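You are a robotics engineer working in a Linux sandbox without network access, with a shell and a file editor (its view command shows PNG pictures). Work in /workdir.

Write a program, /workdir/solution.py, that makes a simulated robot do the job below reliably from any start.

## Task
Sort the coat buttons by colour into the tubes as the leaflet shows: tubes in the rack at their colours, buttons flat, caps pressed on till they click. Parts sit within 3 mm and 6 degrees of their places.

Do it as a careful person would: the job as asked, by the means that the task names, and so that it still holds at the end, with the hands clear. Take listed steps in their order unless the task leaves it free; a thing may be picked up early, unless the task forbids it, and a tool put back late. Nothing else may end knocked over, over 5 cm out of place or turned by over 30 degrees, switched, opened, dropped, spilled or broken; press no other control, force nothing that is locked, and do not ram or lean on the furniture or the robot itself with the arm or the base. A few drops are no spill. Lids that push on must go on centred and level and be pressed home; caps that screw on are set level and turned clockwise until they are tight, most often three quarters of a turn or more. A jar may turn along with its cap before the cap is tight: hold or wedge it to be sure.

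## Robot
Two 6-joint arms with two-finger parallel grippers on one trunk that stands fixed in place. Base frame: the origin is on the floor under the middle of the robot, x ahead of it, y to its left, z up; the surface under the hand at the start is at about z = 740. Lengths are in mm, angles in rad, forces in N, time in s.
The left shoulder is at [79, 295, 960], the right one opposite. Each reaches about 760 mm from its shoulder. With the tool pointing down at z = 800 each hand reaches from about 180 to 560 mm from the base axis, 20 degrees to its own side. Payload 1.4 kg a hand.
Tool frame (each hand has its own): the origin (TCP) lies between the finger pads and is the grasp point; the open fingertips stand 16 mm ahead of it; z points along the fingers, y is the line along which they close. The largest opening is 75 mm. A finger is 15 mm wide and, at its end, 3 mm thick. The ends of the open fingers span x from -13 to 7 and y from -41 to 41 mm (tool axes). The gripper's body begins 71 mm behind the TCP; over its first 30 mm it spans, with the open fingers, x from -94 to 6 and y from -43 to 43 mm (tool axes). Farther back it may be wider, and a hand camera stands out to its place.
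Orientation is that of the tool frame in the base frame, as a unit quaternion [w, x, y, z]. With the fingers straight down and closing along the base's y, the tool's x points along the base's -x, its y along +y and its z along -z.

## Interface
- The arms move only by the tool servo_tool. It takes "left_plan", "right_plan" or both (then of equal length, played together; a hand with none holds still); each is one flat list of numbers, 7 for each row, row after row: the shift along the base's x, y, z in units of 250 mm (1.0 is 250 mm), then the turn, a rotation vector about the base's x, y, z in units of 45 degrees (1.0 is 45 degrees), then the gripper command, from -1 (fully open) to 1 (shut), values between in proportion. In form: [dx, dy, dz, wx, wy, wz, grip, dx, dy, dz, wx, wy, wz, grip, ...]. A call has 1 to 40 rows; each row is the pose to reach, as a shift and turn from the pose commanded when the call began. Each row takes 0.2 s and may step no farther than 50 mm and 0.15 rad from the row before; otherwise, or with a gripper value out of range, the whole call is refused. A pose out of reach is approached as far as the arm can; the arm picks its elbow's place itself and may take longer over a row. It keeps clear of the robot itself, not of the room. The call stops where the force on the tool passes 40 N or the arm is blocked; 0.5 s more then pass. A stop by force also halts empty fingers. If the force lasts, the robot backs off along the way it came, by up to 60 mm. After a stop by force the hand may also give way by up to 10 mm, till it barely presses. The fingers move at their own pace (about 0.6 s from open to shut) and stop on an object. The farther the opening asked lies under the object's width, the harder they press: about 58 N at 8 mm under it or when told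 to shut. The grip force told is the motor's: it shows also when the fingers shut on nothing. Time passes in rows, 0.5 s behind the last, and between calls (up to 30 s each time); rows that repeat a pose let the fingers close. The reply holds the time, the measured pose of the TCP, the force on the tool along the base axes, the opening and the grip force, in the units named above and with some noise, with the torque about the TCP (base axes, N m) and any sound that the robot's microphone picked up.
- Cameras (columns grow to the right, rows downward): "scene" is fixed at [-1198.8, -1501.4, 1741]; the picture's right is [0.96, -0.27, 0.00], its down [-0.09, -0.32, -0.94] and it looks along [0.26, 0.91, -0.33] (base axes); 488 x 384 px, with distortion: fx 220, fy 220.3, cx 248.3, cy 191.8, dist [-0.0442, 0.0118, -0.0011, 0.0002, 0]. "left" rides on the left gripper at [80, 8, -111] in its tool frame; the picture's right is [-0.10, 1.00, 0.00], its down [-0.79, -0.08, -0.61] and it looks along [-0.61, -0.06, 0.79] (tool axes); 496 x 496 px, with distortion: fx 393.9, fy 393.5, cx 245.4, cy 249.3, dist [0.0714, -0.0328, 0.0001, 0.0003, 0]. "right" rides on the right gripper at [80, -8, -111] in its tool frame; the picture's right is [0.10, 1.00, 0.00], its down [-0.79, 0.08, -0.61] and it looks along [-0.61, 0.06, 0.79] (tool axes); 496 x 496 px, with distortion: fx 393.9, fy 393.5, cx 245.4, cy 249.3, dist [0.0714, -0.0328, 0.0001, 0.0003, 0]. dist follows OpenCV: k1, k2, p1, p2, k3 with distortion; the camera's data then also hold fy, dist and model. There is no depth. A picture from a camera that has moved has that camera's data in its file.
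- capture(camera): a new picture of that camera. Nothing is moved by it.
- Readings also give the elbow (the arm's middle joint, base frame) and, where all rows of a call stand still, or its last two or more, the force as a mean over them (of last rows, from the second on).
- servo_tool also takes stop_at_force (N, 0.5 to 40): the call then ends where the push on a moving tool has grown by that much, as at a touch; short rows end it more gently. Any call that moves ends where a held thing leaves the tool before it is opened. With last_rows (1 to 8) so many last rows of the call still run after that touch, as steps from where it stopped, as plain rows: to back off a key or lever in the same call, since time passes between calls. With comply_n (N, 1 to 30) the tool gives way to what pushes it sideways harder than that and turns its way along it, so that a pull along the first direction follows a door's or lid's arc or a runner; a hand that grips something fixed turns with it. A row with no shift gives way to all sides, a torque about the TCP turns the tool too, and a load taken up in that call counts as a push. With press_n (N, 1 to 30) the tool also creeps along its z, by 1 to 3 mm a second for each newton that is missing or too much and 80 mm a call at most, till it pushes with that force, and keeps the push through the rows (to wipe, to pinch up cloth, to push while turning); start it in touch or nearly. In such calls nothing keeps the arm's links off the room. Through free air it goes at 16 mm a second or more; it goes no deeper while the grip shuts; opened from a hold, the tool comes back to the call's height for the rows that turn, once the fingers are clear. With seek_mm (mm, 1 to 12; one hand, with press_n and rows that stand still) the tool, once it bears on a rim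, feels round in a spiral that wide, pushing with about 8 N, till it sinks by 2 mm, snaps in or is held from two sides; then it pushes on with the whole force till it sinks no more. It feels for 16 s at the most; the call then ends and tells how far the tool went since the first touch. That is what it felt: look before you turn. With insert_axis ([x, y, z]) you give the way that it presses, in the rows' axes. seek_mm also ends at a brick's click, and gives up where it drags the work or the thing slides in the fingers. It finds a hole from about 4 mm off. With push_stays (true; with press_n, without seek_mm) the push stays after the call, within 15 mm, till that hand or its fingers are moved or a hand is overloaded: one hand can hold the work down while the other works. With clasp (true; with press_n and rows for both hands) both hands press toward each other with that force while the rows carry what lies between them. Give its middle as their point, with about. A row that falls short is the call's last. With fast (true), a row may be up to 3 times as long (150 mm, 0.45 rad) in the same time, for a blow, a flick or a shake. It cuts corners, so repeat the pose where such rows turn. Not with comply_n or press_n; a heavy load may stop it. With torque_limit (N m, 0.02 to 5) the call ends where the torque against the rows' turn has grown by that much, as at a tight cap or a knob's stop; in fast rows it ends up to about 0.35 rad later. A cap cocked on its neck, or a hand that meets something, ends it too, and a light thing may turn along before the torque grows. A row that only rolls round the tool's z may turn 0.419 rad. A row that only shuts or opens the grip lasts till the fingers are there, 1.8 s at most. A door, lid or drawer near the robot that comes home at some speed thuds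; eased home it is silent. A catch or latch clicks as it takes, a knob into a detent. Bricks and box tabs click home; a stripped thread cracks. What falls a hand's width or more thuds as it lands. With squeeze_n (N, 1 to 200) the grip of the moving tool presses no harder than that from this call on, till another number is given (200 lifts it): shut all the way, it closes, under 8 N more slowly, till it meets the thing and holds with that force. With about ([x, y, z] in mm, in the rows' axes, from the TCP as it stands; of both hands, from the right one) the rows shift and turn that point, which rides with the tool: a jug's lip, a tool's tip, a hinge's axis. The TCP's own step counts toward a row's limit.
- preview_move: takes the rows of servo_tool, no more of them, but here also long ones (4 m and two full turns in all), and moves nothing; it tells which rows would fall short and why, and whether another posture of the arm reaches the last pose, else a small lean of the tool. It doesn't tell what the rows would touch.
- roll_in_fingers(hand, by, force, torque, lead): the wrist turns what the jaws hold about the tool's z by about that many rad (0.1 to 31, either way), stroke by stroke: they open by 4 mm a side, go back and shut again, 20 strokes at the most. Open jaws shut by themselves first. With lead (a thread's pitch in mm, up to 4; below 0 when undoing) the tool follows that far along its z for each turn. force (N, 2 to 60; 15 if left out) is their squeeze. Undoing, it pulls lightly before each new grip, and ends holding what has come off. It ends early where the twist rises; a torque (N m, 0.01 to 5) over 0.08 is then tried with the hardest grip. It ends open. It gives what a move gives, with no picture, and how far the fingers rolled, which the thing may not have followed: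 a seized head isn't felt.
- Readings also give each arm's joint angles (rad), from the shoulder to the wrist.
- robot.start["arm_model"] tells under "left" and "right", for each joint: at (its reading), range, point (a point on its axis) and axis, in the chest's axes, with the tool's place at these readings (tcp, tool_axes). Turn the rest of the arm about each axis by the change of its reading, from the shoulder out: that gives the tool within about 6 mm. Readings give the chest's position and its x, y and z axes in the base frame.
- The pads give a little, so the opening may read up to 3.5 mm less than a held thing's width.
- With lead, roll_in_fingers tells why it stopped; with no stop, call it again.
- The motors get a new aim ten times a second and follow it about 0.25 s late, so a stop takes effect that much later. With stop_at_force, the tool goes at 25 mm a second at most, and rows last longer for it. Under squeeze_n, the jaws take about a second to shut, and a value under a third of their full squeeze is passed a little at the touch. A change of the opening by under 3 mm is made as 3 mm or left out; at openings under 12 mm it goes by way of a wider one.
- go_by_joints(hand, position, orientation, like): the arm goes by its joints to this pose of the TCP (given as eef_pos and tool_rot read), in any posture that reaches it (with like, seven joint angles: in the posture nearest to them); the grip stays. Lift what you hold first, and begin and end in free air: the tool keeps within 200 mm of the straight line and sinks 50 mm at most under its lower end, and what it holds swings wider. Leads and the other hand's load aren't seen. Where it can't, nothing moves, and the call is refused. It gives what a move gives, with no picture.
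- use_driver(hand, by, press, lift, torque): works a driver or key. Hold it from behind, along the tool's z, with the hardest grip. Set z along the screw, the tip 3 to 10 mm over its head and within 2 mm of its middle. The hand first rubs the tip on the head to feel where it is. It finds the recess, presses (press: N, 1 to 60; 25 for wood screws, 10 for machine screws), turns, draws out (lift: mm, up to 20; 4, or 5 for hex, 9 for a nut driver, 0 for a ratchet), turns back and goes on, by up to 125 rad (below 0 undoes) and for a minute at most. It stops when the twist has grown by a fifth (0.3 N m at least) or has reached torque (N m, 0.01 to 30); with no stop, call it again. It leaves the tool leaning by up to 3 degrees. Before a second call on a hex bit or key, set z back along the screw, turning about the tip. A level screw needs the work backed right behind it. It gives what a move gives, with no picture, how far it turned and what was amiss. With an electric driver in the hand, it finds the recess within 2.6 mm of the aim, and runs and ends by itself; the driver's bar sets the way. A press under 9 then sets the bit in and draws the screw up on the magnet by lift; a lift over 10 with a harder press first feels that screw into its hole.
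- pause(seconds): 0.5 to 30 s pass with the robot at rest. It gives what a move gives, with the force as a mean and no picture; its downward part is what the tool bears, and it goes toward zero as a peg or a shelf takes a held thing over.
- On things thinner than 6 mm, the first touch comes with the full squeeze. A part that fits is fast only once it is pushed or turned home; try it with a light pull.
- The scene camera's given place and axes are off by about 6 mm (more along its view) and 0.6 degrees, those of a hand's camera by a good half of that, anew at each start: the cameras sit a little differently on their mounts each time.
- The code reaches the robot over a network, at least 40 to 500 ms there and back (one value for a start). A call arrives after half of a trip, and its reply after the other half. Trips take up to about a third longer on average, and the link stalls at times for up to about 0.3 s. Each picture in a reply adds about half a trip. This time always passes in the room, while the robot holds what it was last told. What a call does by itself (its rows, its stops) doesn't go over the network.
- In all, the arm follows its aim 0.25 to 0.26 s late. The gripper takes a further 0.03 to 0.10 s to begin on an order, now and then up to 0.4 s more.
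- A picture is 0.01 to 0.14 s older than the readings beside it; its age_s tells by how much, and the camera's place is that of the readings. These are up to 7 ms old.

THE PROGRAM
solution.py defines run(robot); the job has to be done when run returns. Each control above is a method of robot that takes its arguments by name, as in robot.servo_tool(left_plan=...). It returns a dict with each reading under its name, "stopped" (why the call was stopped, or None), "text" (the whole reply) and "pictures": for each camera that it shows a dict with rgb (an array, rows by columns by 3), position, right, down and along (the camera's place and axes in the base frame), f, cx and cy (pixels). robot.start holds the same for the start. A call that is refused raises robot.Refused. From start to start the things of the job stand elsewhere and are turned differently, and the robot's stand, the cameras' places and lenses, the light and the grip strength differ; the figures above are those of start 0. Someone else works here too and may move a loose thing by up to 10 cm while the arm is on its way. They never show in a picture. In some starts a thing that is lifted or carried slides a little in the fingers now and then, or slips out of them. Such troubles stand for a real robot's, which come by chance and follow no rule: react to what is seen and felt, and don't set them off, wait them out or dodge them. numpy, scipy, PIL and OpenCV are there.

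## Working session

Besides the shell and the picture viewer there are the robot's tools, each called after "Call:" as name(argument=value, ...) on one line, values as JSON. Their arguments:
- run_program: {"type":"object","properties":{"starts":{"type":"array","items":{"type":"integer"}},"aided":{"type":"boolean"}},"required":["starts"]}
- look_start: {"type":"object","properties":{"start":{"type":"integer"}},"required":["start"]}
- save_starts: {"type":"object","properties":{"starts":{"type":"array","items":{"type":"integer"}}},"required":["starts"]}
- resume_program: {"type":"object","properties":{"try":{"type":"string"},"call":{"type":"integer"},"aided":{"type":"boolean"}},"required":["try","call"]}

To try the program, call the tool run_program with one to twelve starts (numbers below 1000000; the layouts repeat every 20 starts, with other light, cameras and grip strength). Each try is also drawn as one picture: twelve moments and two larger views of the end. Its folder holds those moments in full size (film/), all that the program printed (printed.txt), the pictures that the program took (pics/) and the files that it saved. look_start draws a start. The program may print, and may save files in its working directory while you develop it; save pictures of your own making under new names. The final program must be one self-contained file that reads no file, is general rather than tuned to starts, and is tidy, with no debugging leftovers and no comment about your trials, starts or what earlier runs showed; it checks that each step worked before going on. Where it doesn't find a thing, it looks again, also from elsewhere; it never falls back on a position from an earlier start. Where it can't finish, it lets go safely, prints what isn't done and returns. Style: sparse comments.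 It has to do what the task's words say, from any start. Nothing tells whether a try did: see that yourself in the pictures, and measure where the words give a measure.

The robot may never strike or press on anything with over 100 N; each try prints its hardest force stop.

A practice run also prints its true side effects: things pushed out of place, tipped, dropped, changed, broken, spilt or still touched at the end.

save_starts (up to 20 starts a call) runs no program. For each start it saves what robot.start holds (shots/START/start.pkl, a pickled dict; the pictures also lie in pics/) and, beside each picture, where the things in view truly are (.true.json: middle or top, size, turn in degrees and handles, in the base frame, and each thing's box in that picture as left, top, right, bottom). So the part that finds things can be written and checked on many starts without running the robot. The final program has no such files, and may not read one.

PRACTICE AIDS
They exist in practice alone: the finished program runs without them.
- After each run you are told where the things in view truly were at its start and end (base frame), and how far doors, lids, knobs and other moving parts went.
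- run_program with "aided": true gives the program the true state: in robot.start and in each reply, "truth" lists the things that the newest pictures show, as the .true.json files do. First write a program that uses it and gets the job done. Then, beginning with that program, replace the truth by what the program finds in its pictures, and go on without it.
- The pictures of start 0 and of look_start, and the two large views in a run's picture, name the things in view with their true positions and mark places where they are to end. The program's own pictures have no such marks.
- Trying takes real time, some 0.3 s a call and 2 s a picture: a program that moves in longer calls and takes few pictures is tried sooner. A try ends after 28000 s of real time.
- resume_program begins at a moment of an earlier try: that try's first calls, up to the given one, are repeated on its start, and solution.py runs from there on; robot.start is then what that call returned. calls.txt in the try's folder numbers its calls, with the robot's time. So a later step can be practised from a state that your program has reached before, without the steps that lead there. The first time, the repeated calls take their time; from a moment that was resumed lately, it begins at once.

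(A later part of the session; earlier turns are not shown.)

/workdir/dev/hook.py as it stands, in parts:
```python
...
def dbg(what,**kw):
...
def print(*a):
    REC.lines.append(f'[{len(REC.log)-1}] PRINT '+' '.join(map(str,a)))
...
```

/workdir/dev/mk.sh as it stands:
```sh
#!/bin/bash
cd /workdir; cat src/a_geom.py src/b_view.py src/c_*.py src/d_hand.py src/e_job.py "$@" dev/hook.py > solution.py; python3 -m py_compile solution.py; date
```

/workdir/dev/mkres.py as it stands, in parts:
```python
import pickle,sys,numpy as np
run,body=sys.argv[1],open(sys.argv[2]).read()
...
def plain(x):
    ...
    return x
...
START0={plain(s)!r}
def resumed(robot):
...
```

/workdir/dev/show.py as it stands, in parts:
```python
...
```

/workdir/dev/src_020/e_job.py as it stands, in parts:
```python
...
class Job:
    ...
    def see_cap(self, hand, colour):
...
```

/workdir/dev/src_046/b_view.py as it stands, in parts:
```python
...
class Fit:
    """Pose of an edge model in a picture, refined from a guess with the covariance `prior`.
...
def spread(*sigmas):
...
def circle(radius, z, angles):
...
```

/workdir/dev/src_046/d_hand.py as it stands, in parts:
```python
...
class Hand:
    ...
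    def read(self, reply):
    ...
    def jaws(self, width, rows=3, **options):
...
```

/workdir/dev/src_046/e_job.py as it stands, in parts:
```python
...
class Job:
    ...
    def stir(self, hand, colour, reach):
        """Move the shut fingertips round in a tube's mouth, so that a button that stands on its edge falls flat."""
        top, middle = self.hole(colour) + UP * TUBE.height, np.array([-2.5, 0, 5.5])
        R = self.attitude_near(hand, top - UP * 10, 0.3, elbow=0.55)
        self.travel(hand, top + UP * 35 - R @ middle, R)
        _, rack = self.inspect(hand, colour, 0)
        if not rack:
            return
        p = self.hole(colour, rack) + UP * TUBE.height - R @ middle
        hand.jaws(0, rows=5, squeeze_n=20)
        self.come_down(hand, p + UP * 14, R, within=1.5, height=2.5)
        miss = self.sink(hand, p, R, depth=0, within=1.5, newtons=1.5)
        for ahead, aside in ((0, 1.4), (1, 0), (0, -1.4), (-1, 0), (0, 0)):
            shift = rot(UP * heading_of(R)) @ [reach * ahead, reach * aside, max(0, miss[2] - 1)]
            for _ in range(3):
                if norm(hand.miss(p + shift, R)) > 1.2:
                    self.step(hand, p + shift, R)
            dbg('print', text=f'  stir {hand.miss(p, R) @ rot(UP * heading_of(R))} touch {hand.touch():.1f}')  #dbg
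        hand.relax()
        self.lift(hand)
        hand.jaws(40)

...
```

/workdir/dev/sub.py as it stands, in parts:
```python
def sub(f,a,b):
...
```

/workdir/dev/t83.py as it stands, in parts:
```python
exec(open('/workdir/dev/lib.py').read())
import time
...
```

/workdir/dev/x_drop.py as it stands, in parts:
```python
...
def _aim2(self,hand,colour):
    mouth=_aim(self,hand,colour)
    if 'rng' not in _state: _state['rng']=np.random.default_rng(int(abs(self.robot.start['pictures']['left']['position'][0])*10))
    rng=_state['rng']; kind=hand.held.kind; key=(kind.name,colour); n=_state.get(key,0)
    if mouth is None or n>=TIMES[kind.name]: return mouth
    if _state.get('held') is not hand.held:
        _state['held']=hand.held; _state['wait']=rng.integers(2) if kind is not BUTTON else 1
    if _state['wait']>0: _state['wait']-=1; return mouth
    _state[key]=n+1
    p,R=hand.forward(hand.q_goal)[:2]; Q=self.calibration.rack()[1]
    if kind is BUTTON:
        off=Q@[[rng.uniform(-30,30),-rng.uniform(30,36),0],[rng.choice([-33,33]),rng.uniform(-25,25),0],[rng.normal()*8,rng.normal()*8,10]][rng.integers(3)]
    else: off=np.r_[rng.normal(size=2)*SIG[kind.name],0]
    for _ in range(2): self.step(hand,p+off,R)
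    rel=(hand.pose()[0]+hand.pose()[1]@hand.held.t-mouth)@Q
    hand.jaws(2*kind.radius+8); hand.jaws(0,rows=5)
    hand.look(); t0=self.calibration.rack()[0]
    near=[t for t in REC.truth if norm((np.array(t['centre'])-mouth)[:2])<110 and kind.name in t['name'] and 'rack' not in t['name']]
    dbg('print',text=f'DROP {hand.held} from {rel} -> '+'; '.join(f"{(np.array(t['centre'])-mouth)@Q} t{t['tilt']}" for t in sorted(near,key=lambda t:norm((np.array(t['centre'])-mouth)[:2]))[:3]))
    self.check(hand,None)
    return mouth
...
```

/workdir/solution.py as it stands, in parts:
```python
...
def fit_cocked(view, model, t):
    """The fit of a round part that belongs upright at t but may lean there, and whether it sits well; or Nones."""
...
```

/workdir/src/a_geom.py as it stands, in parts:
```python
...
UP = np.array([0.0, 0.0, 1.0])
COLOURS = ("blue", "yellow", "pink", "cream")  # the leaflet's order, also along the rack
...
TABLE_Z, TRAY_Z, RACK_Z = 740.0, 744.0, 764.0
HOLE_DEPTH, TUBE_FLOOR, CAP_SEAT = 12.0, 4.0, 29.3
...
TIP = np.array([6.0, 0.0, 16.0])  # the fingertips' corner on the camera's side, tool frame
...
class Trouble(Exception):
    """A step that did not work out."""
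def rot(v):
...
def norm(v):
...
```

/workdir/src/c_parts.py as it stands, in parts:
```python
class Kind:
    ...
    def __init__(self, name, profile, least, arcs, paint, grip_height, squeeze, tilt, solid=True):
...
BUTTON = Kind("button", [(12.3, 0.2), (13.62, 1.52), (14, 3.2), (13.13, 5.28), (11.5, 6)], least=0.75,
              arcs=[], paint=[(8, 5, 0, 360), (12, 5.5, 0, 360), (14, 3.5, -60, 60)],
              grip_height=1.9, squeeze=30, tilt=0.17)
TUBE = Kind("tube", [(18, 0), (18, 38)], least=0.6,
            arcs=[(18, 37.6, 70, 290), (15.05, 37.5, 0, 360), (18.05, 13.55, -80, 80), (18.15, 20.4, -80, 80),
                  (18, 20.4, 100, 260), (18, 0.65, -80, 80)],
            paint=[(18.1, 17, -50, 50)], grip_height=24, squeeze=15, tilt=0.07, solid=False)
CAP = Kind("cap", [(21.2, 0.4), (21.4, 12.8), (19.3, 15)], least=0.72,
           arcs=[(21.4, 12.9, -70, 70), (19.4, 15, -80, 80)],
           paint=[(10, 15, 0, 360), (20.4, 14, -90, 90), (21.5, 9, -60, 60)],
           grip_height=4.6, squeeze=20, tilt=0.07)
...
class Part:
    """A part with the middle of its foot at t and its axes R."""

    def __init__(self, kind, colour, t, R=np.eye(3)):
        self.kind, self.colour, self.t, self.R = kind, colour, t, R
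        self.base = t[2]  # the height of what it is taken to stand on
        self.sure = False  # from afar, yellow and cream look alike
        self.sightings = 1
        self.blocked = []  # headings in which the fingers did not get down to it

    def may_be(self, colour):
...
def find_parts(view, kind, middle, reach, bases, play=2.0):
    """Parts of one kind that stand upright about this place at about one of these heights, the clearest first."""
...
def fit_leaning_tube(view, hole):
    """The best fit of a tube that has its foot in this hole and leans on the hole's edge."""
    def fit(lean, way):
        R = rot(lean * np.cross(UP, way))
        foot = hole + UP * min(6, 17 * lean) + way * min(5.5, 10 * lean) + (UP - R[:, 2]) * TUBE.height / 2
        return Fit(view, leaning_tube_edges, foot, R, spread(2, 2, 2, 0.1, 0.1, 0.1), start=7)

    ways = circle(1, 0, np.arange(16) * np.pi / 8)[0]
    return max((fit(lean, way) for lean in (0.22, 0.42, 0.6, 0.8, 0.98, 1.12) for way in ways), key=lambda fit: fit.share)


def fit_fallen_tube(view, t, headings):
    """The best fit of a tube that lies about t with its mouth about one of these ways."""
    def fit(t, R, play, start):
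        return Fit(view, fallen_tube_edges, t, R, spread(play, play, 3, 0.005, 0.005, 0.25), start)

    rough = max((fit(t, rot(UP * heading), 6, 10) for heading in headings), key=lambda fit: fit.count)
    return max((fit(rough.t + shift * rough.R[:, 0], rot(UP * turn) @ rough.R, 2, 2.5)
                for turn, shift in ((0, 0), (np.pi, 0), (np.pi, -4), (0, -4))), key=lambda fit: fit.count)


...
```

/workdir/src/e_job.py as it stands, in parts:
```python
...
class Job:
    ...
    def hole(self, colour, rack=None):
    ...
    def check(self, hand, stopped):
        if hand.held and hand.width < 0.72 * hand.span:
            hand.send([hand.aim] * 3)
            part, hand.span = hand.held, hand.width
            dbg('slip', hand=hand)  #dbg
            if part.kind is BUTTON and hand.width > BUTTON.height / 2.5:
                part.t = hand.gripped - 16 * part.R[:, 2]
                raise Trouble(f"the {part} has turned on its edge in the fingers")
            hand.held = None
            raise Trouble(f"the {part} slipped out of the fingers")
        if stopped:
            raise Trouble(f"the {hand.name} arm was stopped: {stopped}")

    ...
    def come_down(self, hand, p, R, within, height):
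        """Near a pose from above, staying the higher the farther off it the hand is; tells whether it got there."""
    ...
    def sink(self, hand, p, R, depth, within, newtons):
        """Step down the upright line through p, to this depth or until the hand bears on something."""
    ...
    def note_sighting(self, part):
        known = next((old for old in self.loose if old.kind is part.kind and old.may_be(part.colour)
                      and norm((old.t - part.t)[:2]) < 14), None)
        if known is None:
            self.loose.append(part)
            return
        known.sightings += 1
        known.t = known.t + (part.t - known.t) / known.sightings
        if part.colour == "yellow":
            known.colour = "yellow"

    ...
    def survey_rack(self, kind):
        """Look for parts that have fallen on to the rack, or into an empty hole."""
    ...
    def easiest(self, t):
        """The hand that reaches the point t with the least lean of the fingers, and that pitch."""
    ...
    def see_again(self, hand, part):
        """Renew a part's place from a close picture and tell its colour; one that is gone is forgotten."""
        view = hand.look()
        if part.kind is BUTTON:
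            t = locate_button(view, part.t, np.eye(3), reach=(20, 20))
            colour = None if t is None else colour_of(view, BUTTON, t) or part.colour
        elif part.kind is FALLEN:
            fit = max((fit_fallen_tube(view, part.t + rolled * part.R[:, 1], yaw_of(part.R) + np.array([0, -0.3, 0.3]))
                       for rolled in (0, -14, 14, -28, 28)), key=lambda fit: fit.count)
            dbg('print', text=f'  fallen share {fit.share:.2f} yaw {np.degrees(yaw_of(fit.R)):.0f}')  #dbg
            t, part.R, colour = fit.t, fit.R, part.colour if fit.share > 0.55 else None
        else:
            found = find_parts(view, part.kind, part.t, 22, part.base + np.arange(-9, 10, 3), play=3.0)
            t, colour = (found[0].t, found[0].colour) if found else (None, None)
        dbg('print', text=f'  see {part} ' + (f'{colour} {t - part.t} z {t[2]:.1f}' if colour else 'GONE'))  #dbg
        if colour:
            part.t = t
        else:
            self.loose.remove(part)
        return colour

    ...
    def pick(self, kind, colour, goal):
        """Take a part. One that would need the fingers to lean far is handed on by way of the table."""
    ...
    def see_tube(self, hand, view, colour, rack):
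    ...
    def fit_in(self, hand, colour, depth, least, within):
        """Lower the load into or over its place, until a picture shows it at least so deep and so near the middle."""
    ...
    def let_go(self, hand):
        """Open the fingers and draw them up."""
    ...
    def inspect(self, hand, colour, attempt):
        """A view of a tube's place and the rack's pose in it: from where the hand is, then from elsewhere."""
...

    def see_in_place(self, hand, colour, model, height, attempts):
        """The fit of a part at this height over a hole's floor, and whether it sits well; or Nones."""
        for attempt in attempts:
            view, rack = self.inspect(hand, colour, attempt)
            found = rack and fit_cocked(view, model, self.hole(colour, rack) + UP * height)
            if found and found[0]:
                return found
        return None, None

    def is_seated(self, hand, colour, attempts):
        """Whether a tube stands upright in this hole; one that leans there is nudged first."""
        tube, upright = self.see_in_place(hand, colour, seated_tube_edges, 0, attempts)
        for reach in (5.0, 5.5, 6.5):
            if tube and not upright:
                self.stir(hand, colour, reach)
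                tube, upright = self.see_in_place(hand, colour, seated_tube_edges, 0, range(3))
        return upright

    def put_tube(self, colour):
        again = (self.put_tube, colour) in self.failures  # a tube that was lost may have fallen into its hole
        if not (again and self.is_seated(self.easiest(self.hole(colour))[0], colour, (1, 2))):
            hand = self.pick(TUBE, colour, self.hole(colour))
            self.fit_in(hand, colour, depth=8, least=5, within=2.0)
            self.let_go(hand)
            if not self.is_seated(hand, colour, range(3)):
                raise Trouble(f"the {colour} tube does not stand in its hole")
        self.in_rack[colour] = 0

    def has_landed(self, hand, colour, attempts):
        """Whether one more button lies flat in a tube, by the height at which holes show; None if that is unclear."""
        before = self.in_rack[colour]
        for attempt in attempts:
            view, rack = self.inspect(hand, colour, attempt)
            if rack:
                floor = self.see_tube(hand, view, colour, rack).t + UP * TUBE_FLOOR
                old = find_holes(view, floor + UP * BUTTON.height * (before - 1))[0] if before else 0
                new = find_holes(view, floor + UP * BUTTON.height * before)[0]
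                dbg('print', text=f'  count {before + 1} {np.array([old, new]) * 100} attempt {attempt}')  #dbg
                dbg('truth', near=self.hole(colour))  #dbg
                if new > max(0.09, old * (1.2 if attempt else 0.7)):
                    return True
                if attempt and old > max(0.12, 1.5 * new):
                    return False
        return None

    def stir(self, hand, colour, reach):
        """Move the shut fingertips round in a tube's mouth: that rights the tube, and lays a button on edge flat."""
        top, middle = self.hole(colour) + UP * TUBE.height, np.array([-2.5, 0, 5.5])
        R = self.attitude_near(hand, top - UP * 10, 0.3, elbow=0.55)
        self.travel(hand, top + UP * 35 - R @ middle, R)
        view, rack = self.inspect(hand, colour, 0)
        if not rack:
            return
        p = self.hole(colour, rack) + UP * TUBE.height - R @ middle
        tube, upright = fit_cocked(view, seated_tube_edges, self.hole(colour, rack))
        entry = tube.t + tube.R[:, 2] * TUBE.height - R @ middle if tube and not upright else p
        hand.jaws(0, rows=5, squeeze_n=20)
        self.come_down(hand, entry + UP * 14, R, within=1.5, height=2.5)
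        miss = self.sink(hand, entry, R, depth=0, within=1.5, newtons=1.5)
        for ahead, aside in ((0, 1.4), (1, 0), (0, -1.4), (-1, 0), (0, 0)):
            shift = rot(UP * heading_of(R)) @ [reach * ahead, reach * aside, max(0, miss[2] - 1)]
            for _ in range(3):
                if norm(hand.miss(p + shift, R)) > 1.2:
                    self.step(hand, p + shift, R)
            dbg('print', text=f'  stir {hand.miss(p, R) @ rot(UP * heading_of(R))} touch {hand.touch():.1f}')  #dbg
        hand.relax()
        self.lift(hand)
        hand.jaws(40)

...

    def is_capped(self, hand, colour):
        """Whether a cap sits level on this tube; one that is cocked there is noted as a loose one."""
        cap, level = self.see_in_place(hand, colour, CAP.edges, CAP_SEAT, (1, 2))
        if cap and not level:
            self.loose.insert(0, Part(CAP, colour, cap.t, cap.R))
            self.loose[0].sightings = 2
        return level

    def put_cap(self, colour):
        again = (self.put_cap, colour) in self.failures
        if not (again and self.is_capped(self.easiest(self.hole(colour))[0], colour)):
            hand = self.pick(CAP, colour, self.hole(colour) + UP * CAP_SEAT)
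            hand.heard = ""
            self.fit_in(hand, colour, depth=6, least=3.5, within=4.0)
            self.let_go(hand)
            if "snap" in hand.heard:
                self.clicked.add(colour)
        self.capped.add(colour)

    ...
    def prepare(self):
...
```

```bash
cd /workdir && cat > /tmp/ed.py <<'E'
import sys,re; sys.path.insert(0,'/workdir/dev')
from sub import sub
s=open('/workdir/src/e_job.py').read()
a,b=s.index('    def see_in_place('),s.index('    def has_landed(')
s=s[:a]+'''    def is_seated(self, hand, colour, attempts):
        """Whether a tube stands upright in this hole; one that leans there is pulled upright first."""
        for attempt in attempts:
            view, rack = self.inspect(hand, colour, attempt)
            if rack:
                dbg('print', text=f'  check share {self.see_tube(hand, view, colour, rack).share:.2f}')  #dbg
                dbg('truth', near=self.hole(colour))  #dbg
                if self.see_tube(hand, view, colour, rack).share > 0.58:
                    return True
                tube = fit_leaning_tube(view, self.hole(colour, rack))
                offset = tube.t - self.hole(colour, rack) + (tube.R[:, 2] - UP) * TUBE.height
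                dbg('print', text=f'  lean {np.degrees(np.arccos(tube.R[2, 2])):.0f} share {tube.share:.2f} offset {offset}')  #dbg
                if tube.share > 0.55 and attempt != attempts[-1]:
                    self.stir(hand, colour, 5.5, offset)
        return False

    def put_tube(self, colour):
        again = (self.put_tube, colour) in self.failures  # a tube that was lost may have fallen into its hole
        if not (again and self.is_seated(self.easiest(self.hole(colour))[0], colour, range(1, 5))):
            hand = self.pick(TUBE, colour, self.hole(colour))
            self.fit_in(hand, colour, depth=8, least=5, within=2.0)
            self.let_go(hand)
            if not self.is_seated(hand, colour, range(3)):
                raise Trouble(f"the {colour} tube does not stand in its hole")
        self.in_rack[colour] = 0

'''+s[b:]
a,b=s.index('    def is_capped('),s.index('    def put_cap(')
s=s[:a]+'''    def see_cap(self, hand, colour, attempt):
        """The middle of the foot of a cap that sits level on this tube, or None."""
        view, rack = self.inspect(hand, colour, attempt)
        if not rack:
            return None
        fit = Fit(view, CAP.edges, self.hole(colour, rack) + UP * CAP_SEAT, np.eye(3),
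                  spread(1.5, 1.5, 1.5, 0.06, 0.06, 0.001), start=5, faint=0.55)
        dbg('print', text=f'  cap {fit.x[:3]} tilt {np.degrees(fit.x[3:5])} share {fit.share:.2f}')  #dbg
        return fit.t if fit.share > 0.5 and norm(fit.x[:3]) < 2.8 and norm(fit.x[3:5]) < 0.07 else None

'''+s[b:]
a,b=s.index('''        view, rack = self.inspect(hand, colour, 0)
        if not rack:
            raise Trouble("the rack is not where it was")'''),s.index('        hand.jaws(0, rows=5, squeeze_n=20)\n        self.come_down(hand, p + UP * 6')
s=s[:a]+'''        foot = self.see_cap(hand, colour, 0)
        if foot is None:
            self.capped.remove(colour)
            raise Trouble(f"the {colour} cap is not seen level on its tube")
        p = foot + UP * CAP.height - R @ TIP
'''+s[b:]
open('/workdir/src/e_job.py','w').write(s)
sub('e_job.py','''        again = (self.put_cap, colour) in self.failures
        if not (again and self.is_capped(self.easiest(self.hole(colour))[0], colour)):
''','''        attempts = (1, 2) if (self.put_cap, colour) in self.failures else ()  # a lost cap may have landed there
        if all(self.see_cap(self.easiest(self.hole(colour))[0], colour, attempt) is None for attempt in attempts):
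''')
sub('e_job.py','''    def stir(self, hand, colour, reach):
        """Move the shut fingertips round in a tube's mouth: that rights the tube, and lays a button on edge flat."""''',
'''    def stir(self, hand, colour, reach, offset=np.zeros(3)):
        """Put the shut fingertips into a tube's mouth, which may be off its place, and move them round that place.

        That rights a leaning tube, and makes a button that stands on its edge fall flat.
        """''')
sub('e_job.py','''        view, rack = self.inspect(hand, colour, 0)
        if not rack:
            return
        p = self.hole(colour, rack) + UP * TUBE.height - R @ middle
        tube, upright = fit_cocked(view, seated_tube_edges, self.hole(colour, rack))
        entry = tube.t + tube.R[:, 2] * TUBE.height - R @ middle if tube and not upright else p
        hand.jaws(0, rows=5, squeeze_n=20)
        self.come_down(hand, entry + UP * 14, R, within=1.5, height=2.5)
        miss = self.sink(hand, entry, R, depth=0, within=1.5, newtons=1.5)
        for ahead, aside in ((0, 1.4), (1, 0), (0, -1.4), (-1, 0), (0, 0)):
''','''        _, rack = self.inspect(hand, colour, 0)
        if not rack:
            return
        p = self.hole(colour, rack) + UP * TUBE.height - R @ middle
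        hand.jaws(0, rows=5, squeeze_n=20)
        self.come_down(hand, p + offset + UP * (14 + 0.5 * norm(offset)), R, within=1.5, height=2.5)
        miss = self.sink(hand, p + offset, R, depth=0, within=1.5, newtons=1.5)
        for ahead, aside in ((0, 0), (0, 1.4), (1, 0), (0, -1.4), (-1, 0), (0, 0)):
''')
sub('e_job.py','''            hand.held = None
            raise Trouble(f"the {part} slipped out of the fingers")''','''            hand.held = None
            hand.jaws(2 * part.kind.radius + 12)  # they may have caught it by its rim where it landed
            raise Trouble(f"the {part} slipped out of the fingers")''')
sub('c_parts.py','''    ways = circle(1, 0, np.arange(16) * np.pi / 8)[0]
    return max((fit(lean, way) for lean in (0.22, 0.42, 0.6, 0.8, 0.98, 1.12) for way in ways), key=lambda fit: fit.share)
''','''    leans, ways = (0.22, 0.42, 0.6, 0.8, 0.98, 1.12), circle(1, 0, np.arange(16) * np.pi / 8)[0]
    return max((fit(lean, way) for lean in leans for way in ways), key=lambda fit: fit.share)
''')
E
python3 /tmp/ed.py
python3 - <<'E'
s=open('/workdir/dev/x_drop.py').read()
s=s[:s.index('TIMES=')]
open('/workdir/dev/x_drop.py','w').write(s)
open('/workdir/dev/x_tubes.py','w').write('''
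TIMES=dict(tube=1,button=0,cap=0); SIG=dict(tube=2.0,cap=2.5)
def run(robot):
    job=Job(robot); job.prepare()
    for c in COLOURS:
        step=(job.put_tube,c)
        if not job.attempt(job.take_step,*step):
            job.failures[step]+=1
            ok=job.is_seated(job.easiest(job.hole(c))[0],c,range(1,5)); print('SEATED',c,ok)
            job.in_rack[c]=0
''')
E
dev/mk.sh dev/x_drop.py dev/x_tubes.py
```

```text
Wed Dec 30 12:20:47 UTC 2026
```

Call:
run_program(starts=[2,7,1], aided=true)

```text
start 2: the program ran to its end; ended at 589 s after 462 calls; force stops 0; side effects: none; picture: runs/051_start2/film.png
truly, at the start (base frame, mm): tube rack middle [507.0, 105.0, 752.0], turned -24.0 degrees; blue-banded tube middle [557.0, -127.0, 763.0], turned -73.0 degrees; coat button middle [432.0, 399.0, 747.0], turned -5.0 degrees; coat button middle [535.0, 397.0, 747.0], turned -56.0 degrees; coat button middle [438.0, 276.0, 747.0], turned -57.0 degrees; yellow-banded tube middle [419.0, -169.0, 763.0], turned -73.0 degrees; coat button middle [533.0, 463.0, 747.0], turned -14.0 degrees; coat button middle [436.0, 337.0, 747.0], turned -18.0 degrees; coat button middle [384.0, 373.0, 747.0], turned -4.0 degrees; coat button middle [586.0, 362.0, 747.0], turned -16.0 degrees; cream-banded tube middle [488.0, -148.0, 763.0], turned -73.0 degrees; coat button middle [484.0, 432.0, 747.0], turned -38.0 degrees; tube cap middle [509.0, -216.0, 751.0], turned -73.0 degrees; tube cap middle [440.0, -237.0, 751.0], turned -73.0 degrees; tube tray middle [533.0, -172.0, 746.0], turned -73.0 degrees; coat button tray middle [485.0, 367.0, 746.0], turned -60.0 degrees
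truly, at the end (base frame, mm): tube rack middle [508.0, 105.0, 752.0], turned -24.0 degrees; pink-banded tube middle [541.0, 96.0, 771.0], turned -56.0 degrees; cream-banded tube middle [600.0, 70.0, 771.0], turned -58.0 degrees; leaflet middle [786.0, 182.0, 873.0], turned -88.0 degrees; tube tray middle [533.0, -172.0, 746.0], turned -73.0 degrees; coat button tray middle [485.0, 367.0, 746.0], turned -60.0 degrees

start 7: the program ran to its end; ended at 434 s after 324 calls; force stops 0; side effects: none; picture: runs/051_start7/film.png
truly, at the start (base frame, mm): tube rack middle [359.0, 63.0, 752.0], turned 49.0 degrees; blue-banded tube middle [396.0, -165.0, 763.0], turned -91.0 degrees; coat button middle [348.0, 392.0, 747.0], turned -40.0 degrees; coat button middle [431.0, 332.0, 747.0], turned -91.0 degrees; coat button middle [283.0, 286.0, 747.0], turned -91.0 degrees; yellow-banded tube middle [252.0, -162.0, 763.0], turned -91.0 degrees; coat button middle [467.0, 387.0, 747.0], turned -48.0 degrees; coat button middle [316.0, 338.0, 747.0], turned -53.0 degrees; coat button middle [401.0, 276.0, 747.0], turned -12.0 degrees; pink-banded tube middle [468.0, -166.0, 763.0], turned -91.0 degrees; coat button middle [294.0, 397.0, 747.0], turned -38.0 degrees; coat button middle [373.0, 337.0, 747.0], turned -48.0 degrees; coat button middle [454.0, 274.0, 747.0], turned -50.0 degrees; cream-banded tube middle [324.0, -163.0, 763.0], turned -91.0 degrees; coat button middle [410.0, 390.0, 747.0], turned -72.0 degrees; coat button middle [342.0, 279.0, 747.0], turned -94.0 degrees
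truly, at the end (base frame, mm): tube rack middle [358.0, 63.0, 752.0], turned 49.0 degrees; pink-banded tube middle [375.0, 93.0, 771.0], turned -49.0 degrees; coat button middle [454.0, 274.0, 747.0], turned -50.0 degrees; cream-banded tube middle [418.0, 141.0, 771.0], turned -27.0 degrees; tube cap middle [323.0, -234.0, 751.0], turned -91.0 degrees; tube cap middle [467.0, -237.0, 751.0], turned -91.0 degrees; tube cap middle [395.0, -236.0, 751.0], turned -91.0 degrees; coat button tray middle [374.0, 335.0, 746.0], turned -95.0 degrees; leaflet middle [642.0, 90.0, 873.0], turned -90.0 degrees; tube tray middle [360.0, -200.0, 746.0], turned -91.0 degrees

start 1: the program ran to its end; ended at 382 s after 313 calls; force stops 0; side effects: none; picture: runs/051_start1/film.png
truly, at the start (base frame, mm): tube rack middle [380.0, 105.0, 752.0], turned 67.0 degrees; blue-banded tube middle [462.0, -172.0, 763.0], turned -108.0 degrees; coat button middle [357.0, 449.0, 747.0], turned -33.0 degrees; coat button middle [447.0, 399.0, 747.0], turned -84.0 degrees; coat button middle [305.0, 337.0, 747.0], turned -85.0 degrees; coat button middle [332.0, 392.0, 747.0], turned -46.0 degrees; coat button middle [424.0, 340.0, 747.0], turned -5.0 degrees; coat button middle [303.0, 448.0, 747.0], turned -31.0 degrees; coat button middle [388.0, 397.0, 747.0], turned -42.0 degrees; coat button middle [477.0, 345.0, 747.0], turned -43.0 degrees; cream-banded tube middle [393.0, -150.0, 763.0], turned -108.0 degrees; coat button middle [419.0, 454.0, 747.0], turned -66.0 degrees; coat button middle [365.0, 336.0, 747.0], turned -87.0 degrees; tube cap middle [372.0, -218.0, 751.0], turned -108.0 degrees; tube cap middle [509.0, -261.0, 751.0], turned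 -108.0 degrees; tube cap middle [303.0, -196.0, 751.0], turned -108.0 degrees
truly, at the end (base frame, mm): tube rack middle [380.0, 105.0, 752.0], turned 67.0 degrees; coat button middle [424.0, 340.0, 747.0], turned -5.0 degrees; pink-banded tube middle [387.0, 139.0, 771.0], turned -43.0 degrees; coat button middle [477.0, 345.0, 747.0], turned -43.0 degrees; cream-banded tube middle [412.0, 199.0, 771.0], turned -60.0 degrees; tube cap middle [372.0, -218.0, 751.0], turned -108.0 degrees; tube cap middle [509.0, -261.0, 751.0], turned -108.0 degrees; tube cap middle [440.0, -240.0, 751.0], turned -108.0 degrees; coat button tray middle [390.0, 396.0, 746.0], turned -88.0 degrees; leaflet middle [646.0, 173.0, 873.0], turned -90.0 degrees; tube tray middle [417.0, -195.0, 746.0], turned -108.0 degrees
```

```bash
cd /workdir; for s in 2 7 1; do echo "== $s"; grep -E "DROP|PRINT|lean|check|STOP" runs/051_start$s/dbg.txt | grep -v "slipped" | cut -c1-110 | sed 's/; \[.*//' | awk '/check share/{printf "%s | ",$0; next}{print}' | tr -s ' '; done
```

```text
== 2
[101] DROP blue tube from [-0.5 0.8 51.9] -> [-2.9 -5.8 10.8] t64
[108] check share 0.09 | [108] lean 63 share 0.82 offset [-14.0 -16.2 -4.4]
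[156] check share 0.90 | [156] PRINT SEATED blue True
[287] DROP yellow tube from [-0.4 -1.4 46.9] -> [-1.0 2.1 12.4] t38
[292] check share 0.17 | [292] lean 38 share 0.98 offset [12.7 8.7 2.0]
[331] check share 0.90 | [331] PRINT SEATED yellow True
[359] DROP pink tube from [ 2.6 -4.2 3.5] -> [ 0.4 -5.4 19.2] t1
[390] check share 0.87 | [419] DROP cream tube from [ 1.7 -0.8 7.3] -> [ 5.3 -3.2 13.3] t50
[425] check share 0.09 | [425] lean 36 share 0.78 offset [12.0 -3.8 5.1]
[462] check share 0.93 | [462] PRINT SEATED cream True
== 7
[92] DROP blue tube from [-2.1 0.8 7.9] -> [ 4.6 -11.0 7.1] t0
[98] check share 0.90 | [98] PRINT SEATED blue True
[127] DROP yellow tube from [2.2 1.8 8.0] -> [ 1.6 -9.3 11.0] t18
[134] check share 0.17 | [134] lean 17 share 0.85 offset [-9.0 -2.9 3.3]
[172] check share 0.89 | [172] PRINT SEATED yellow True
[198] DROP pink tube from [ 3.4 0.4 15.8] -> [ 0.4 -15.8 13.0] t33
[206] check share 0.16 | [206] lean 33 share 0.88 offset [ -3.1 -13.6 4.0]
[247] check share 0.91 | [247] PRINT SEATED pink True
[269] DROP cream tube from [-2.4 1.8 51.2] -> [ 7.2 -19.1 13.0] t64
[274] check share 0.07 | [274] lean 64 share 0.63 offset [21.5 0.0 -4.7]
[324] check share 0.83 | [324] PRINT SEATED cream True
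== 1
[85] DROP blue tube from [-3.1 -5.5 6.3] -> [ 1.4 -15.2 18.7] t3
[101] check share 0.95 | [127] DROP yellow tube from [-2.8 -0.2 2.6] -> [ 6.7 -11.3 12.3] t17
[168] check share 0.90 | [191] DROP pink tube from [ 2.5 0.7 51.6] -> [ 1.3 -13.6 12.5] t44
[197] check share 0.17 | [197] lean 44 share 0.78 offset [10.6 -9.1 4.8]
[241] check share 0.96 | [241] PRINT SEATED pink True
[268] DROP cream tube from [-1.1 -6.0 9.2] -> [ 0.0 -13.6 13.5] t27
[274] check share 0.15 | [274] lean 27 share 0.78 offset [ 2.4 -12.1 4.6]
[313] check share 0.82 | [313] PRINT SEATED cream True
```

```bash
cd /workdir && cat > dev/b_stray.py <<'E'
TIMES=dict(tube=0,button=1,cap=1); SIG=dict(tube=2.0,cap=0.3)
def run(robot):
    job=resumed(robot); job.in_rack={c:0 for c in COLOURS}; job.prepare()
    for c in COLOURS:
        if job.attempt(job.take_step,job.put_button,c): continue
        keep=job.loose; job.loose=[]; job.survey_rack(BUTTON)
        print('STRAYS',[(str(p),p.t,p.sightings) for p in job.loose])
        def only(kind,colour):
            for p in list(job.loose):
                if p.may_be(colour): yield p
        job.candidates=only
        print('RECOVERED',c,any(job.attempt(job.take_step,job.put_button,c) for _ in range(3)))
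        del job.candidates; job.loose=keep
    for c in COLOURS[:CAPS]:
        step=(job.put_cap,c)
        if not job.attempt(job.take_step,*step):
            print('CAP',[job.see_cap(job.easiest(job.hole(c))[0],c,a) for a in (1,2)])
    print('OPEN',[job.see_cap(job.easiest(job.hole(c))[0],c,a) for a in (1,2) for c in COLOURS[CAPS:]])
CAPS=2
E
sed -i 's/rng.integers(2) if kind is not BUTTON else 1/rng.integers(2) if kind is TUBE else 1/' dev/x_drop.py
python3 dev/mkres.py 051_start7 dev/b_stray.py && dev/mk.sh dev/x_drop.py dev/x_res.py
```

```text
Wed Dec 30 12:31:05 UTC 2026
```

Call:
resume_program(try="051_start7", call=324, aided=true)

```text
start 7: the program ran to its end; ended at 1275 s after 622 calls; force stops 0; side effects: none; picture: runs/052_start7/film.png
truly, at the start (base frame, mm): tube rack middle [359.0, 63.0, 752.0], turned 49.0 degrees; blue-banded tube middle [396.0, -165.0, 763.0], turned -91.0 degrees; coat button middle [348.0, 392.0, 747.0], turned -40.0 degrees; coat button middle [431.0, 332.0, 747.0], turned -91.0 degrees; coat button middle [283.0, 286.0, 747.0], turned -91.0 degrees; yellow-banded tube middle [252.0, -162.0, 763.0], turned -91.0 degrees; coat button middle [467.0, 387.0, 747.0], turned -48.0 degrees; coat button middle [316.0, 338.0, 747.0], turned -53.0 degrees; coat button middle [401.0, 276.0, 747.0], turned -12.0 degrees; pink-banded tube middle [468.0, -166.0, 763.0], turned -91.0 degrees; coat button middle [294.0, 397.0, 747.0], turned -38.0 degrees; coat button middle [373.0, 337.0, 747.0], turned -48.0 degrees; coat button middle [454.0, 274.0, 747.0], turned -50.0 degrees; cream-banded tube middle [324.0, -163.0, 763.0], turned -91.0 degrees; coat button middle [410.0, 390.0, 747.0],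 turned -72.0 degrees; coat button middle [342.0, 279.0, 747.0], turned -94.0 degrees
truly, at the end (base frame, mm): tube rack middle [358.0, 63.0, 752.0], turned 49.0 degrees; pink-banded tube middle [375.0, 93.0, 771.0], turned -49.0 degrees; coat button middle [375.0, 92.0, 759.0], turned -85.0 degrees; cream-banded tube middle [418.0, 141.0, 771.0], turned -27.0 degrees; coat button middle [418.0, 142.0, 759.0], turned -109.0 degrees; tube cap middle [288.0, -8.0, 789.0], turned -49.0 degrees; tube cap middle [332.0, 41.0, 792.0], turned -46.0 degrees; tube cap middle [395.0, -236.0, 751.0], turned -91.0 degrees; coat button tray middle [374.0, 335.0, 746.0], turned -95.0 degrees; leaflet middle [642.0, 90.0, 873.0], turned -90.0 degrees; tube tray middle [360.0, -200.0, 746.0], turned -91.0 degrees
```

```bash
cd /workdir; grep -E "DROP|PRINT|stray .*True|no plan|STOP|  cap |floor|pick" runs/052_start7/dbg.txt | grep -v "slipped" | cut -c1-150 | sed 's/; \[.*//' | tr -s ' '
```

```text
[68] pick blue button left pitch 0 swing 0.0
[83] floor -0.4
[105] DROP blue button from [ 34.9 -12.9 7.9] -> [ 41.4 -24.5 -23.7] t0
[117] PRINT Trouble: the blue button is not in its tube
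[121] stray blue button [313.1 15.5 763.7] True
[124] stray blue button [313.0 16.0 764.0] True
[128] stray blue button [312.8 13.7 762.8] True
[131] stray blue button [314.7 14.4 762.4] True
[144] PRINT STRAYS [('blue button', array([313.4, 14.9, 763.2]), 4)]
[152] no plan blue button [313.4 14.9 763.2]
[152] PRINT Trouble: no loose blue button is to be seen within reach
[152] PRINT Trouble: no loose blue button is to be seen within reach
[152] PRINT Trouble: no loose blue button is to be seen within reach
[152] PRINT RECOVERED blue False
[154] pick yellow button left pitch 0 swing 0.0
[169] floor -0.1
[189] DROP yellow button from [-34.2 23.4 8.9] -> [-24.5 -25.6 -23.0] t0
[202] PRINT Trouble: the yellow button is not in its tube
[206] stray blue button [312.3 15.5 763.8] True
[206] stray yellow button [272.6 27.3 765.0] True
[209] stray blue button [313.0 15.7 764.0] True
[209] stray yellow button [274.0 32.5 764.0] True
[213] stray yellow button [273.2 26.7 764.4] True
[213] stray blue button [312.4 13.1 762.6] True
[216] stray blue button [314.6 14.1 762.2] True
[229] PRINT STRAYS [('blue button', array([313.1, 14.6, 763.2]), 4), ('yellow button', array([273.3, 28.8, 764.5]), 3)]
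[232] pick yellow button right pitch 0 swing 0.9
[248] floor 0.4
[275] PRINT RECOVERED yellow True
[278] pick pink button left pitch 0 swing 0.0
[295] floor -0.6
[319] DROP pink button from [ 27.6 -35.5 8.1] -> [ 27.9 -48.2 -22.8] t0
[332] PRINT Trouble: the pink button is not in its tube
[336] stray blue button [312.7 16.3 764.0] True
[339] stray blue button [312.5 16.7 763.9] True
[343] stray blue button [312.4 14.0 762.9] True
[346] stray blue button [314.2 15.0 762.7] True
[349] stray pink button [400.8 95.6 763.8] True
[352] stray pink button [399.2 94.6 765.1] True
[355] stray pink button [402.1 98.3 763.7] True
[358] stray pink button [404.8 95.0 763.9] True
[358] PRINT STRAYS [('blue button', array([313.0, 15.5, 763.4]), 4), ('pink button', array([401.7, 95.9, 764.1]), 4)]
[360] pick pink button left pitch 0 swing 0.0
[375] floor -0.2
[404] PRINT RECOVERED pink True
[406] pick cream button left pitch 0 swing 0.0
[420] floor 0.5
[441] DROP cream button from [-23.7 -34.1 9.8] -> [-20.3 -49.4 -22.6] t0
[454] PRINT Trouble: the cream button is not in its tube
[458] stray blue button [312.8 16.1 763.8] True
[461] stray blue button [313.1 16.6 763.9] True
[466] stray blue button [312.5 14.1 762.8] True
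[469] stray blue button [314.2 15.2 762.7] True
[472] stray cream button [416.2 106.7 763.5] True
[475] stray cream button [415.6 103.8 763.9] True
[478] stray cream button [416.5 106.3 763.3] True
[482] stray cream button [414.4 105.7 763.8] True
[482] PRINT STRAYS [('blue button', array([313.1, 15.5, 763.3]), 4), ('cream button', array([415.7, 105.6, 763.6]), 4)]
[484] pick cream button left pitch 0 swing 0.0
[499] floor 0.5
[527] PRINT RECOVERED cream True
[540] pick blue cap right pitch 0 swing 0.0
[563] DROP blue cap from [-0.0 0.5 8.1] -> [ 4.3 -10.6 -0.8] t0
[569] cap [-0.5 -0.4 -0.0] tilt [ 0.4 -0.4] share 0.94
[573] cap [-0.5 -0.8 0.3] tilt [0.8 0.1] share 0.95
[573] PRINT CAP [array([276.9, -4.5, 781.5]), array([276.8, -4.6, 781.7])]
[575] pick yellow cap right pitch 0 swing 0.0
[599] DROP yellow cap from [ 0.5 -0.8 9.8] -> [ 4.0 -13.5 1.7] t14
[606] cap [-0.6 -0.1 0.0] tilt [ 0.9 -1.1] share 0.28
[609] cap [ 0.2 -0.2 0.2] tilt [2.1 0.1] share 0.29
[609] PRINT CAP [None, None]
[613] cap [-0.3 -0.0 -0.1] tilt [-0.8 0.0] share 0.21
[616] cap [0.5 0.3 0.1] tilt [-0.1 -0.2] share 0.22
[619] cap [-0.3 0.1 -0.0] tilt [ 0.4 -0.9] share 0.22
[622] cap [ 0.2 -0.1 -0.1] tilt [0.1 0.5] share 0.22
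[622] PRINT OPEN [None, None, None, None]
```

```bash
cd /workdir && cat > /tmp/ed.py <<'E'
import sys,re; sys.path.insert(0,'/workdir/dev')
from sub import sub
sub('c_parts.py','''def fit_fallen_tube(''','''def fit_cocked_cap(view, t):
    prior, axes = spread(3, 3, 3, 0.1, 0.1, 0.001), circle(1, 0, np.arange(8) * np.pi / 4)[0]
    return max((Fit(view, CAP.edges, t, rot(0.25 * axis), prior, start=10, faint=0.55) for axis in axes),
               key=lambda fit: fit.share)


def fit_fallen_tube(''')
sub('e_job.py','''        else:
            found = find_parts(view, part.kind, part.t, 22,''','''        elif part.base > RACK_Z:
            fit = fit_cocked_cap(view, part.t)
            dbg('print', text=f'  cocked share {fit.share:.2f} lean {np.degrees(np.arccos(fit.R[2, 2])):.0f}')  #dbg
            t, colour = fit.t, part.colour if fit.share > 0.55 else None
        else:
            found = find_parts(view, part.kind, part.t, 22,''')
E
python3 /tmp/ed.py; sed -n '/def see_again/,/def feel_floor/p;/def see_cap/,/def press_approach/p' src/e_job.py
```

```text
    def see_again(self, hand, part):
        """Renew a part's place from a close picture and tell its colour; one that is gone is forgotten."""
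        view = hand.look()
        if part.kind is BUTTON:
            t = locate_button(view, part.t, np.eye(3), reach=(20, 20))
            colour = None if t is None else colour_of(view, BUTTON, t) or part.colour
        elif part.kind is FALLEN:
            fit = max((fit_fallen_tube(view, part.t + rolled * part.R[:, 1], yaw_of(part.R) + np.array([0, -0.3, 0.3]))
                       for rolled in (0, -14, 14, -28, 28)), key=lambda fit: fit.count)
            dbg('print', text=f'  fallen share {fit.share:.2f} yaw {np.degrees(yaw_of(fit.R)):.0f}')  #dbg
            t, part.R, colour = fit.t, fit.R, part.colour if fit.share > 0.55 else None
        elif part.base > RACK_Z:
            fit = fit_cocked_cap(view, part.t)
            dbg('print', text=f'  cocked share {fit.share:.2f} lean {np.degrees(np.arccos(fit.R[2, 2])):.0f}')  #dbg
            t, colour = fit.t, part.colour if fit.share > 0.55 else None
        else:
            found = find_parts(view, part.kind, part.t, 22, part.base + np.arange(-9, 10, 3), play=3.0)
            t, colour = (found[0].t, found[0].colour) if found else (None, None)
        dbg('print', text=f'  see {part} ' + (f'{colour} {t - part.t} z {t[2]:.1f}' if colour else 'GONE'))  #dbg
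        if colour:
            part.t = t
        else:
            self.loose.remove(part)
        return colour

    def feel_floor(self, hand, part, p, R):
    def see_cap(self, hand, colour, attempt):
        """The middle of the foot of a cap that sits level on this tube, or None."""
        view, rack = self.inspect(hand, colour, attempt)
        if not rack:
            return None
        fit = Fit(view, CAP.edges, self.hole(colour, rack) + UP * CAP_SEAT, np.eye(3),
                  spread(1.5, 1.5, 1.5, 0.06, 0.06, 0.001), start=5, faint=0.55)
        dbg('print', text=f'  cap {fit.x[:3]} tilt {np.degrees(fit.x[3:5])} share {fit.share:.2f}')  #dbg
        return fit.t if fit.share > 0.5 and norm(fit.x[:3]) < 2.8 and norm(fit.x[3:5]) < 0.07 else None

    def put_cap(self, colour):
        attempts = (1, 2) if (self.put_cap, colour) in self.failures else ()  # a lost cap may have landed there
        if all(self.see_cap(self.easiest(self.hole(colour))[0], colour, attempt) is None for attempt in attempts):
            hand = self.pick(CAP, colour, self.hole(colour) + UP * CAP_SEAT)
            hand.heard = ""
            self.fit_in(hand, colour, depth=6, least=3.5, within=4.0)
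            self.let_go(hand)
            if "snap" in hand.heard:
                self.clicked.add(colour)
        self.capped.add(colour)

    def press_approach(self, top):
```

```bash
cd /workdir && cat > /tmp/ed.py <<'E'
import sys,re; sys.path.insert(0,'/workdir/dev')
from sub import sub
sub('e_job.py','        elif part.base > RACK_Z:','        elif part.base > RACK_Z + 10:')
sub('e_job.py','''        """The middle of the foot of a cap that sits level on this tube, or None."""''','''        """The middle of the foot of a cap that sits level on this tube, or None; a cocked one counts as loose."""''')
sub('e_job.py','''        fit = Fit(view, CAP.edges, self.hole(colour, rack) + UP * CAP_SEAT, np.eye(3),
                  spread(1.5, 1.5, 1.5, 0.06, 0.06, 0.001), start=5, faint=0.55)
''','''        seat = self.hole(colour, rack) + UP * CAP_SEAT
        fit = Fit(view, CAP.edges, seat, np.eye(3), spread(1.5, 1.5, 1.5, 0.06, 0.06, 0.001), start=5, faint=0.55)
''')
sub('e_job.py','''        return fit.t if fit.share > 0.5 and norm(fit.x[:3]) < 2.8 and norm(fit.x[3:5]) < 0.07 else None
''','''        if fit.share > 0.5 and norm(fit.x[:3]) < 2.8 and norm(fit.x[3:5]) < 0.07:
            return fit.t
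        fit = fit_cocked_cap(view, seat + 3 * UP)
        dbg('print', text=f'  cocked share {fit.share:.2f} lean {np.degrees(np.arccos(fit.R[2, 2])):.0f} {fit.t - seat}')  #dbg
        if fit.share > 0.55:
            self.note_sighting(Part(CAP, colour, fit.t, sightings=2))
        return None
''')
sub('e_job.py','''        known.sightings += 1
        known.t = known.t + (part.t - known.t) / known.sightings
''','''        known.sightings += part.sightings
        known.t = known.t + (part.t - known.t) * part.sightings / known.sightings
''')
sub('c_parts.py','def __init__(self, kind, colour, t, R=np.eye(3)):','def __init__(self, kind, colour, t, R=np.eye(3), sightings=1):')
sub('c_parts.py','        self.sightings = 1\n','        self.sightings = sightings\n')
E
python3 /tmp/ed.py
cat > dev/b_cap.py <<'E'
TIMES=dict(tube=0,button=0,cap=2); SIG=dict(tube=2.0,cap=0.7)
def run(robot):
    job=resumed(robot); job.in_rack={c:0 for c in COLOURS}; job.prepare()
    _state['cap','yellow']=9
    job.failures[job.put_cap,'yellow']=1; job.failures[job.put_cap,'blue']=1
    for c in COLOURS:
        step=(job.put_cap,c)
        for k in range(3):
            if job.attempt(job.take_step,*step):
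                print('CLICK',c,job.attempt(job.take_step,job.press_cap,c)); break
            job.failures[step]+=1
            if any('tube cap' in t['name'] and t['tilt']>60 and norm((t['centre']-job.hole(c))[:2])<150 for t in REC.truth): print('FLIPPED'); break
E
python3 dev/mkres.py 051_start7 dev/b_cap.py && dev/mk.sh dev/x_drop.py dev/x_res.py; tail -2 runs/052_start7/calls.txt
```

```text
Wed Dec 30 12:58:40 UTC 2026
945 1274.3 s servo_tool
946 1274.5 s capture
```

Call:
resume_program(try="052_start7", call=946, aided=true)

```text
start 7: the program ran to its end; ended at 1761 s after 309 calls; force stops 0; side effects: none; picture: runs/053_start7/film.png
truly, at the start (base frame, mm): tube rack middle [359.0, 63.0, 752.0], turned 49.0 degrees; blue-banded tube middle [396.0, -165.0, 763.0], turned -91.0 degrees; coat button middle [348.0, 392.0, 747.0], turned -40.0 degrees; coat button middle [431.0, 332.0, 747.0], turned -91.0 degrees; coat button middle [283.0, 286.0, 747.0], turned -91.0 degrees; yellow-banded tube middle [252.0, -162.0, 763.0], turned -91.0 degrees; coat button middle [467.0, 387.0, 747.0], turned -48.0 degrees; coat button middle [316.0, 338.0, 747.0], turned -53.0 degrees; coat button middle [401.0, 276.0, 747.0], turned -12.0 degrees; pink-banded tube middle [468.0, -166.0, 763.0], turned -91.0 degrees; coat button middle [294.0, 397.0, 747.0], turned -38.0 degrees; coat button middle [373.0, 337.0, 747.0], turned -48.0 degrees; coat button middle [454.0, 274.0, 747.0], turned -50.0 degrees; cream-banded tube middle [324.0, -163.0, 763.0], turned -91.0 degrees; coat button middle [410.0, 390.0, 747.0], turned -72.0 degrees; coat button middle [342.0, 279.0, 747.0], turned -94.0 degrees
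truly, at the end (base frame, mm): tube rack middle [358.0, 64.0, 752.0], turned 49.0 degrees; pink-banded tube middle [375.0, 93.0, 771.0], turned -49.0 degrees; coat button middle [375.0, 92.0, 759.0], turned -86.0 degrees; cream-banded tube middle [419.0, 143.0, 771.0], turned -26.0 degrees; coat button middle [418.0, 143.0, 759.0], turned -108.0 degrees; tube cap middle [288.0, -8.0, 788.0], turned -50.0 degrees; tube cap middle [375.0, 93.0, 788.0], turned -61.0 degrees; tube cap middle [419.0, 143.0, 788.0], turned -48.0 degrees; leaflet middle [642.0, 90.0, 873.0], turned -90.0 degrees; coat button tray middle [374.0, 335.0, 746.0], turned -95.0 degrees; tube tray middle [360.0, -200.0, 746.0], turned -91.0 degrees
```

```bash
cd /workdir; f=$(ls -d runs/053_*); grep -E "DROP|PRINT|no plan|STOP|  cap |cocked|pick|see |grip|held|wide|NOT IN" $f/dbg.txt | cut -c1-150 | sed 's/; \[.*//' | tr -s ' ' | head -90
```

```text
[66] cap [-0.5 -0.4 0.3] tilt [ 0.7 -0.3] share 0.95
[70] cap [-0.8 -0.9 -0.0] tilt [0.3 0.4] share 0.93
[91] PRINT CLICK blue True
[95] cap [-0.6 -0.1 -0.0] tilt [-0.2 0.8] share 0.86
[100] cap [-0.8 -0.1 0.5] tilt [-0.6 0.9] share 0.83
[117] PRINT CLICK yellow True
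[130] pick pink cap right pitch 11 swing 0.9
[133] see pink cap GONE
[187] PRINT Trouble: no loose pink cap is to be seen within reach
[190] cap [-0.3 0.1 -0.2] tilt [-0.8 0.1] share 0.22
[190] cocked share 0.23 lean 13 [1.2 0.7 2.7]
[193] cap [0.2 0.1 0.0] tilt [-0.3 -0.1] share 0.18
[193] cocked share 0.29 lean 14 [ 2.1 -0.3 4.2]
[201] pick pink cap right pitch 11 swing 0.0
[204] see pink cap pink [-0.0 0.4 -0.5] z 743.4
[207] see pink cap pink [-0.0 -0.4 0.5] z 743.9
[212] grip miss [ 0.2 -0.1 -1.9] width 42.1
[217] held [ 0.1 0.1 -0.7] tilt 0.0 share 0.92 seen 0.77 w 42.0
[220] held [ 0.1 0.1 -0.7] tilt 0.0 share 0.97 seen 0.77 w 42.0
[225] DROP pink cap from [-1.3 0.8 6.6] -> [ 4.8 -15.2 -1.2] t0
[227] PRINT Trouble: the pink cap slipped out of the fingers
[233] cap [0.1 0.3 0.1] tilt [-0.2 0.1] share 0.79
[237] cap [-0.4 0.4 0.8] tilt [0.0 0.7] share 0.79
[257] PRINT CLICK pink True
[260] pick cream cap right pitch 23 swing 0.0
[263] see cream cap cream [-0.1 1.1 -1.5] z 742.8
[267] see cream cap cream [ 0.6 -1.4 0.2] z 743.0
[271] grip miss [-0.7 1.4 -1.1] width 41.6
[276] held [-0.2 0.0 -0.3] tilt -0.2 share 0.87 seen 0.79 w 41.6
[278] held [-0.0 0.1 -0.4] tilt -0.3 share 0.89 seen 0.79 w 41.6
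[283] DROP cream cap from [-1.7 -0.4 9.8] -> [-60.4 -13.5 -2.1] t0
[285] PRINT Trouble: the cream cap slipped out of the fingers
[290] cap [0.6 1.0 0.6] tilt [-0.1 -0.3] share 0.83
[294] cap [0.4 1.0 0.8] tilt [ 1.1 -0.2] share 0.77
[309] PRINT CLICK cream True
```

```bash
cd /workdir && grep -E "loose|TRUTH" runs/053_start7/dbg.txt | cut -c1-160 | head; python3 dev/show.py 400 4 053_start7:124 053_start7:128 053_start7:133 053_start7:204
```

```text
[128] loose crc3 389 -231, pic2 244 -231
[160] loose crc3 389 -231
[187] PRINT Trouble: no loose pink cap is to be seen within reach
[199] loose crc2 388 -231, pic2 330 -214
```

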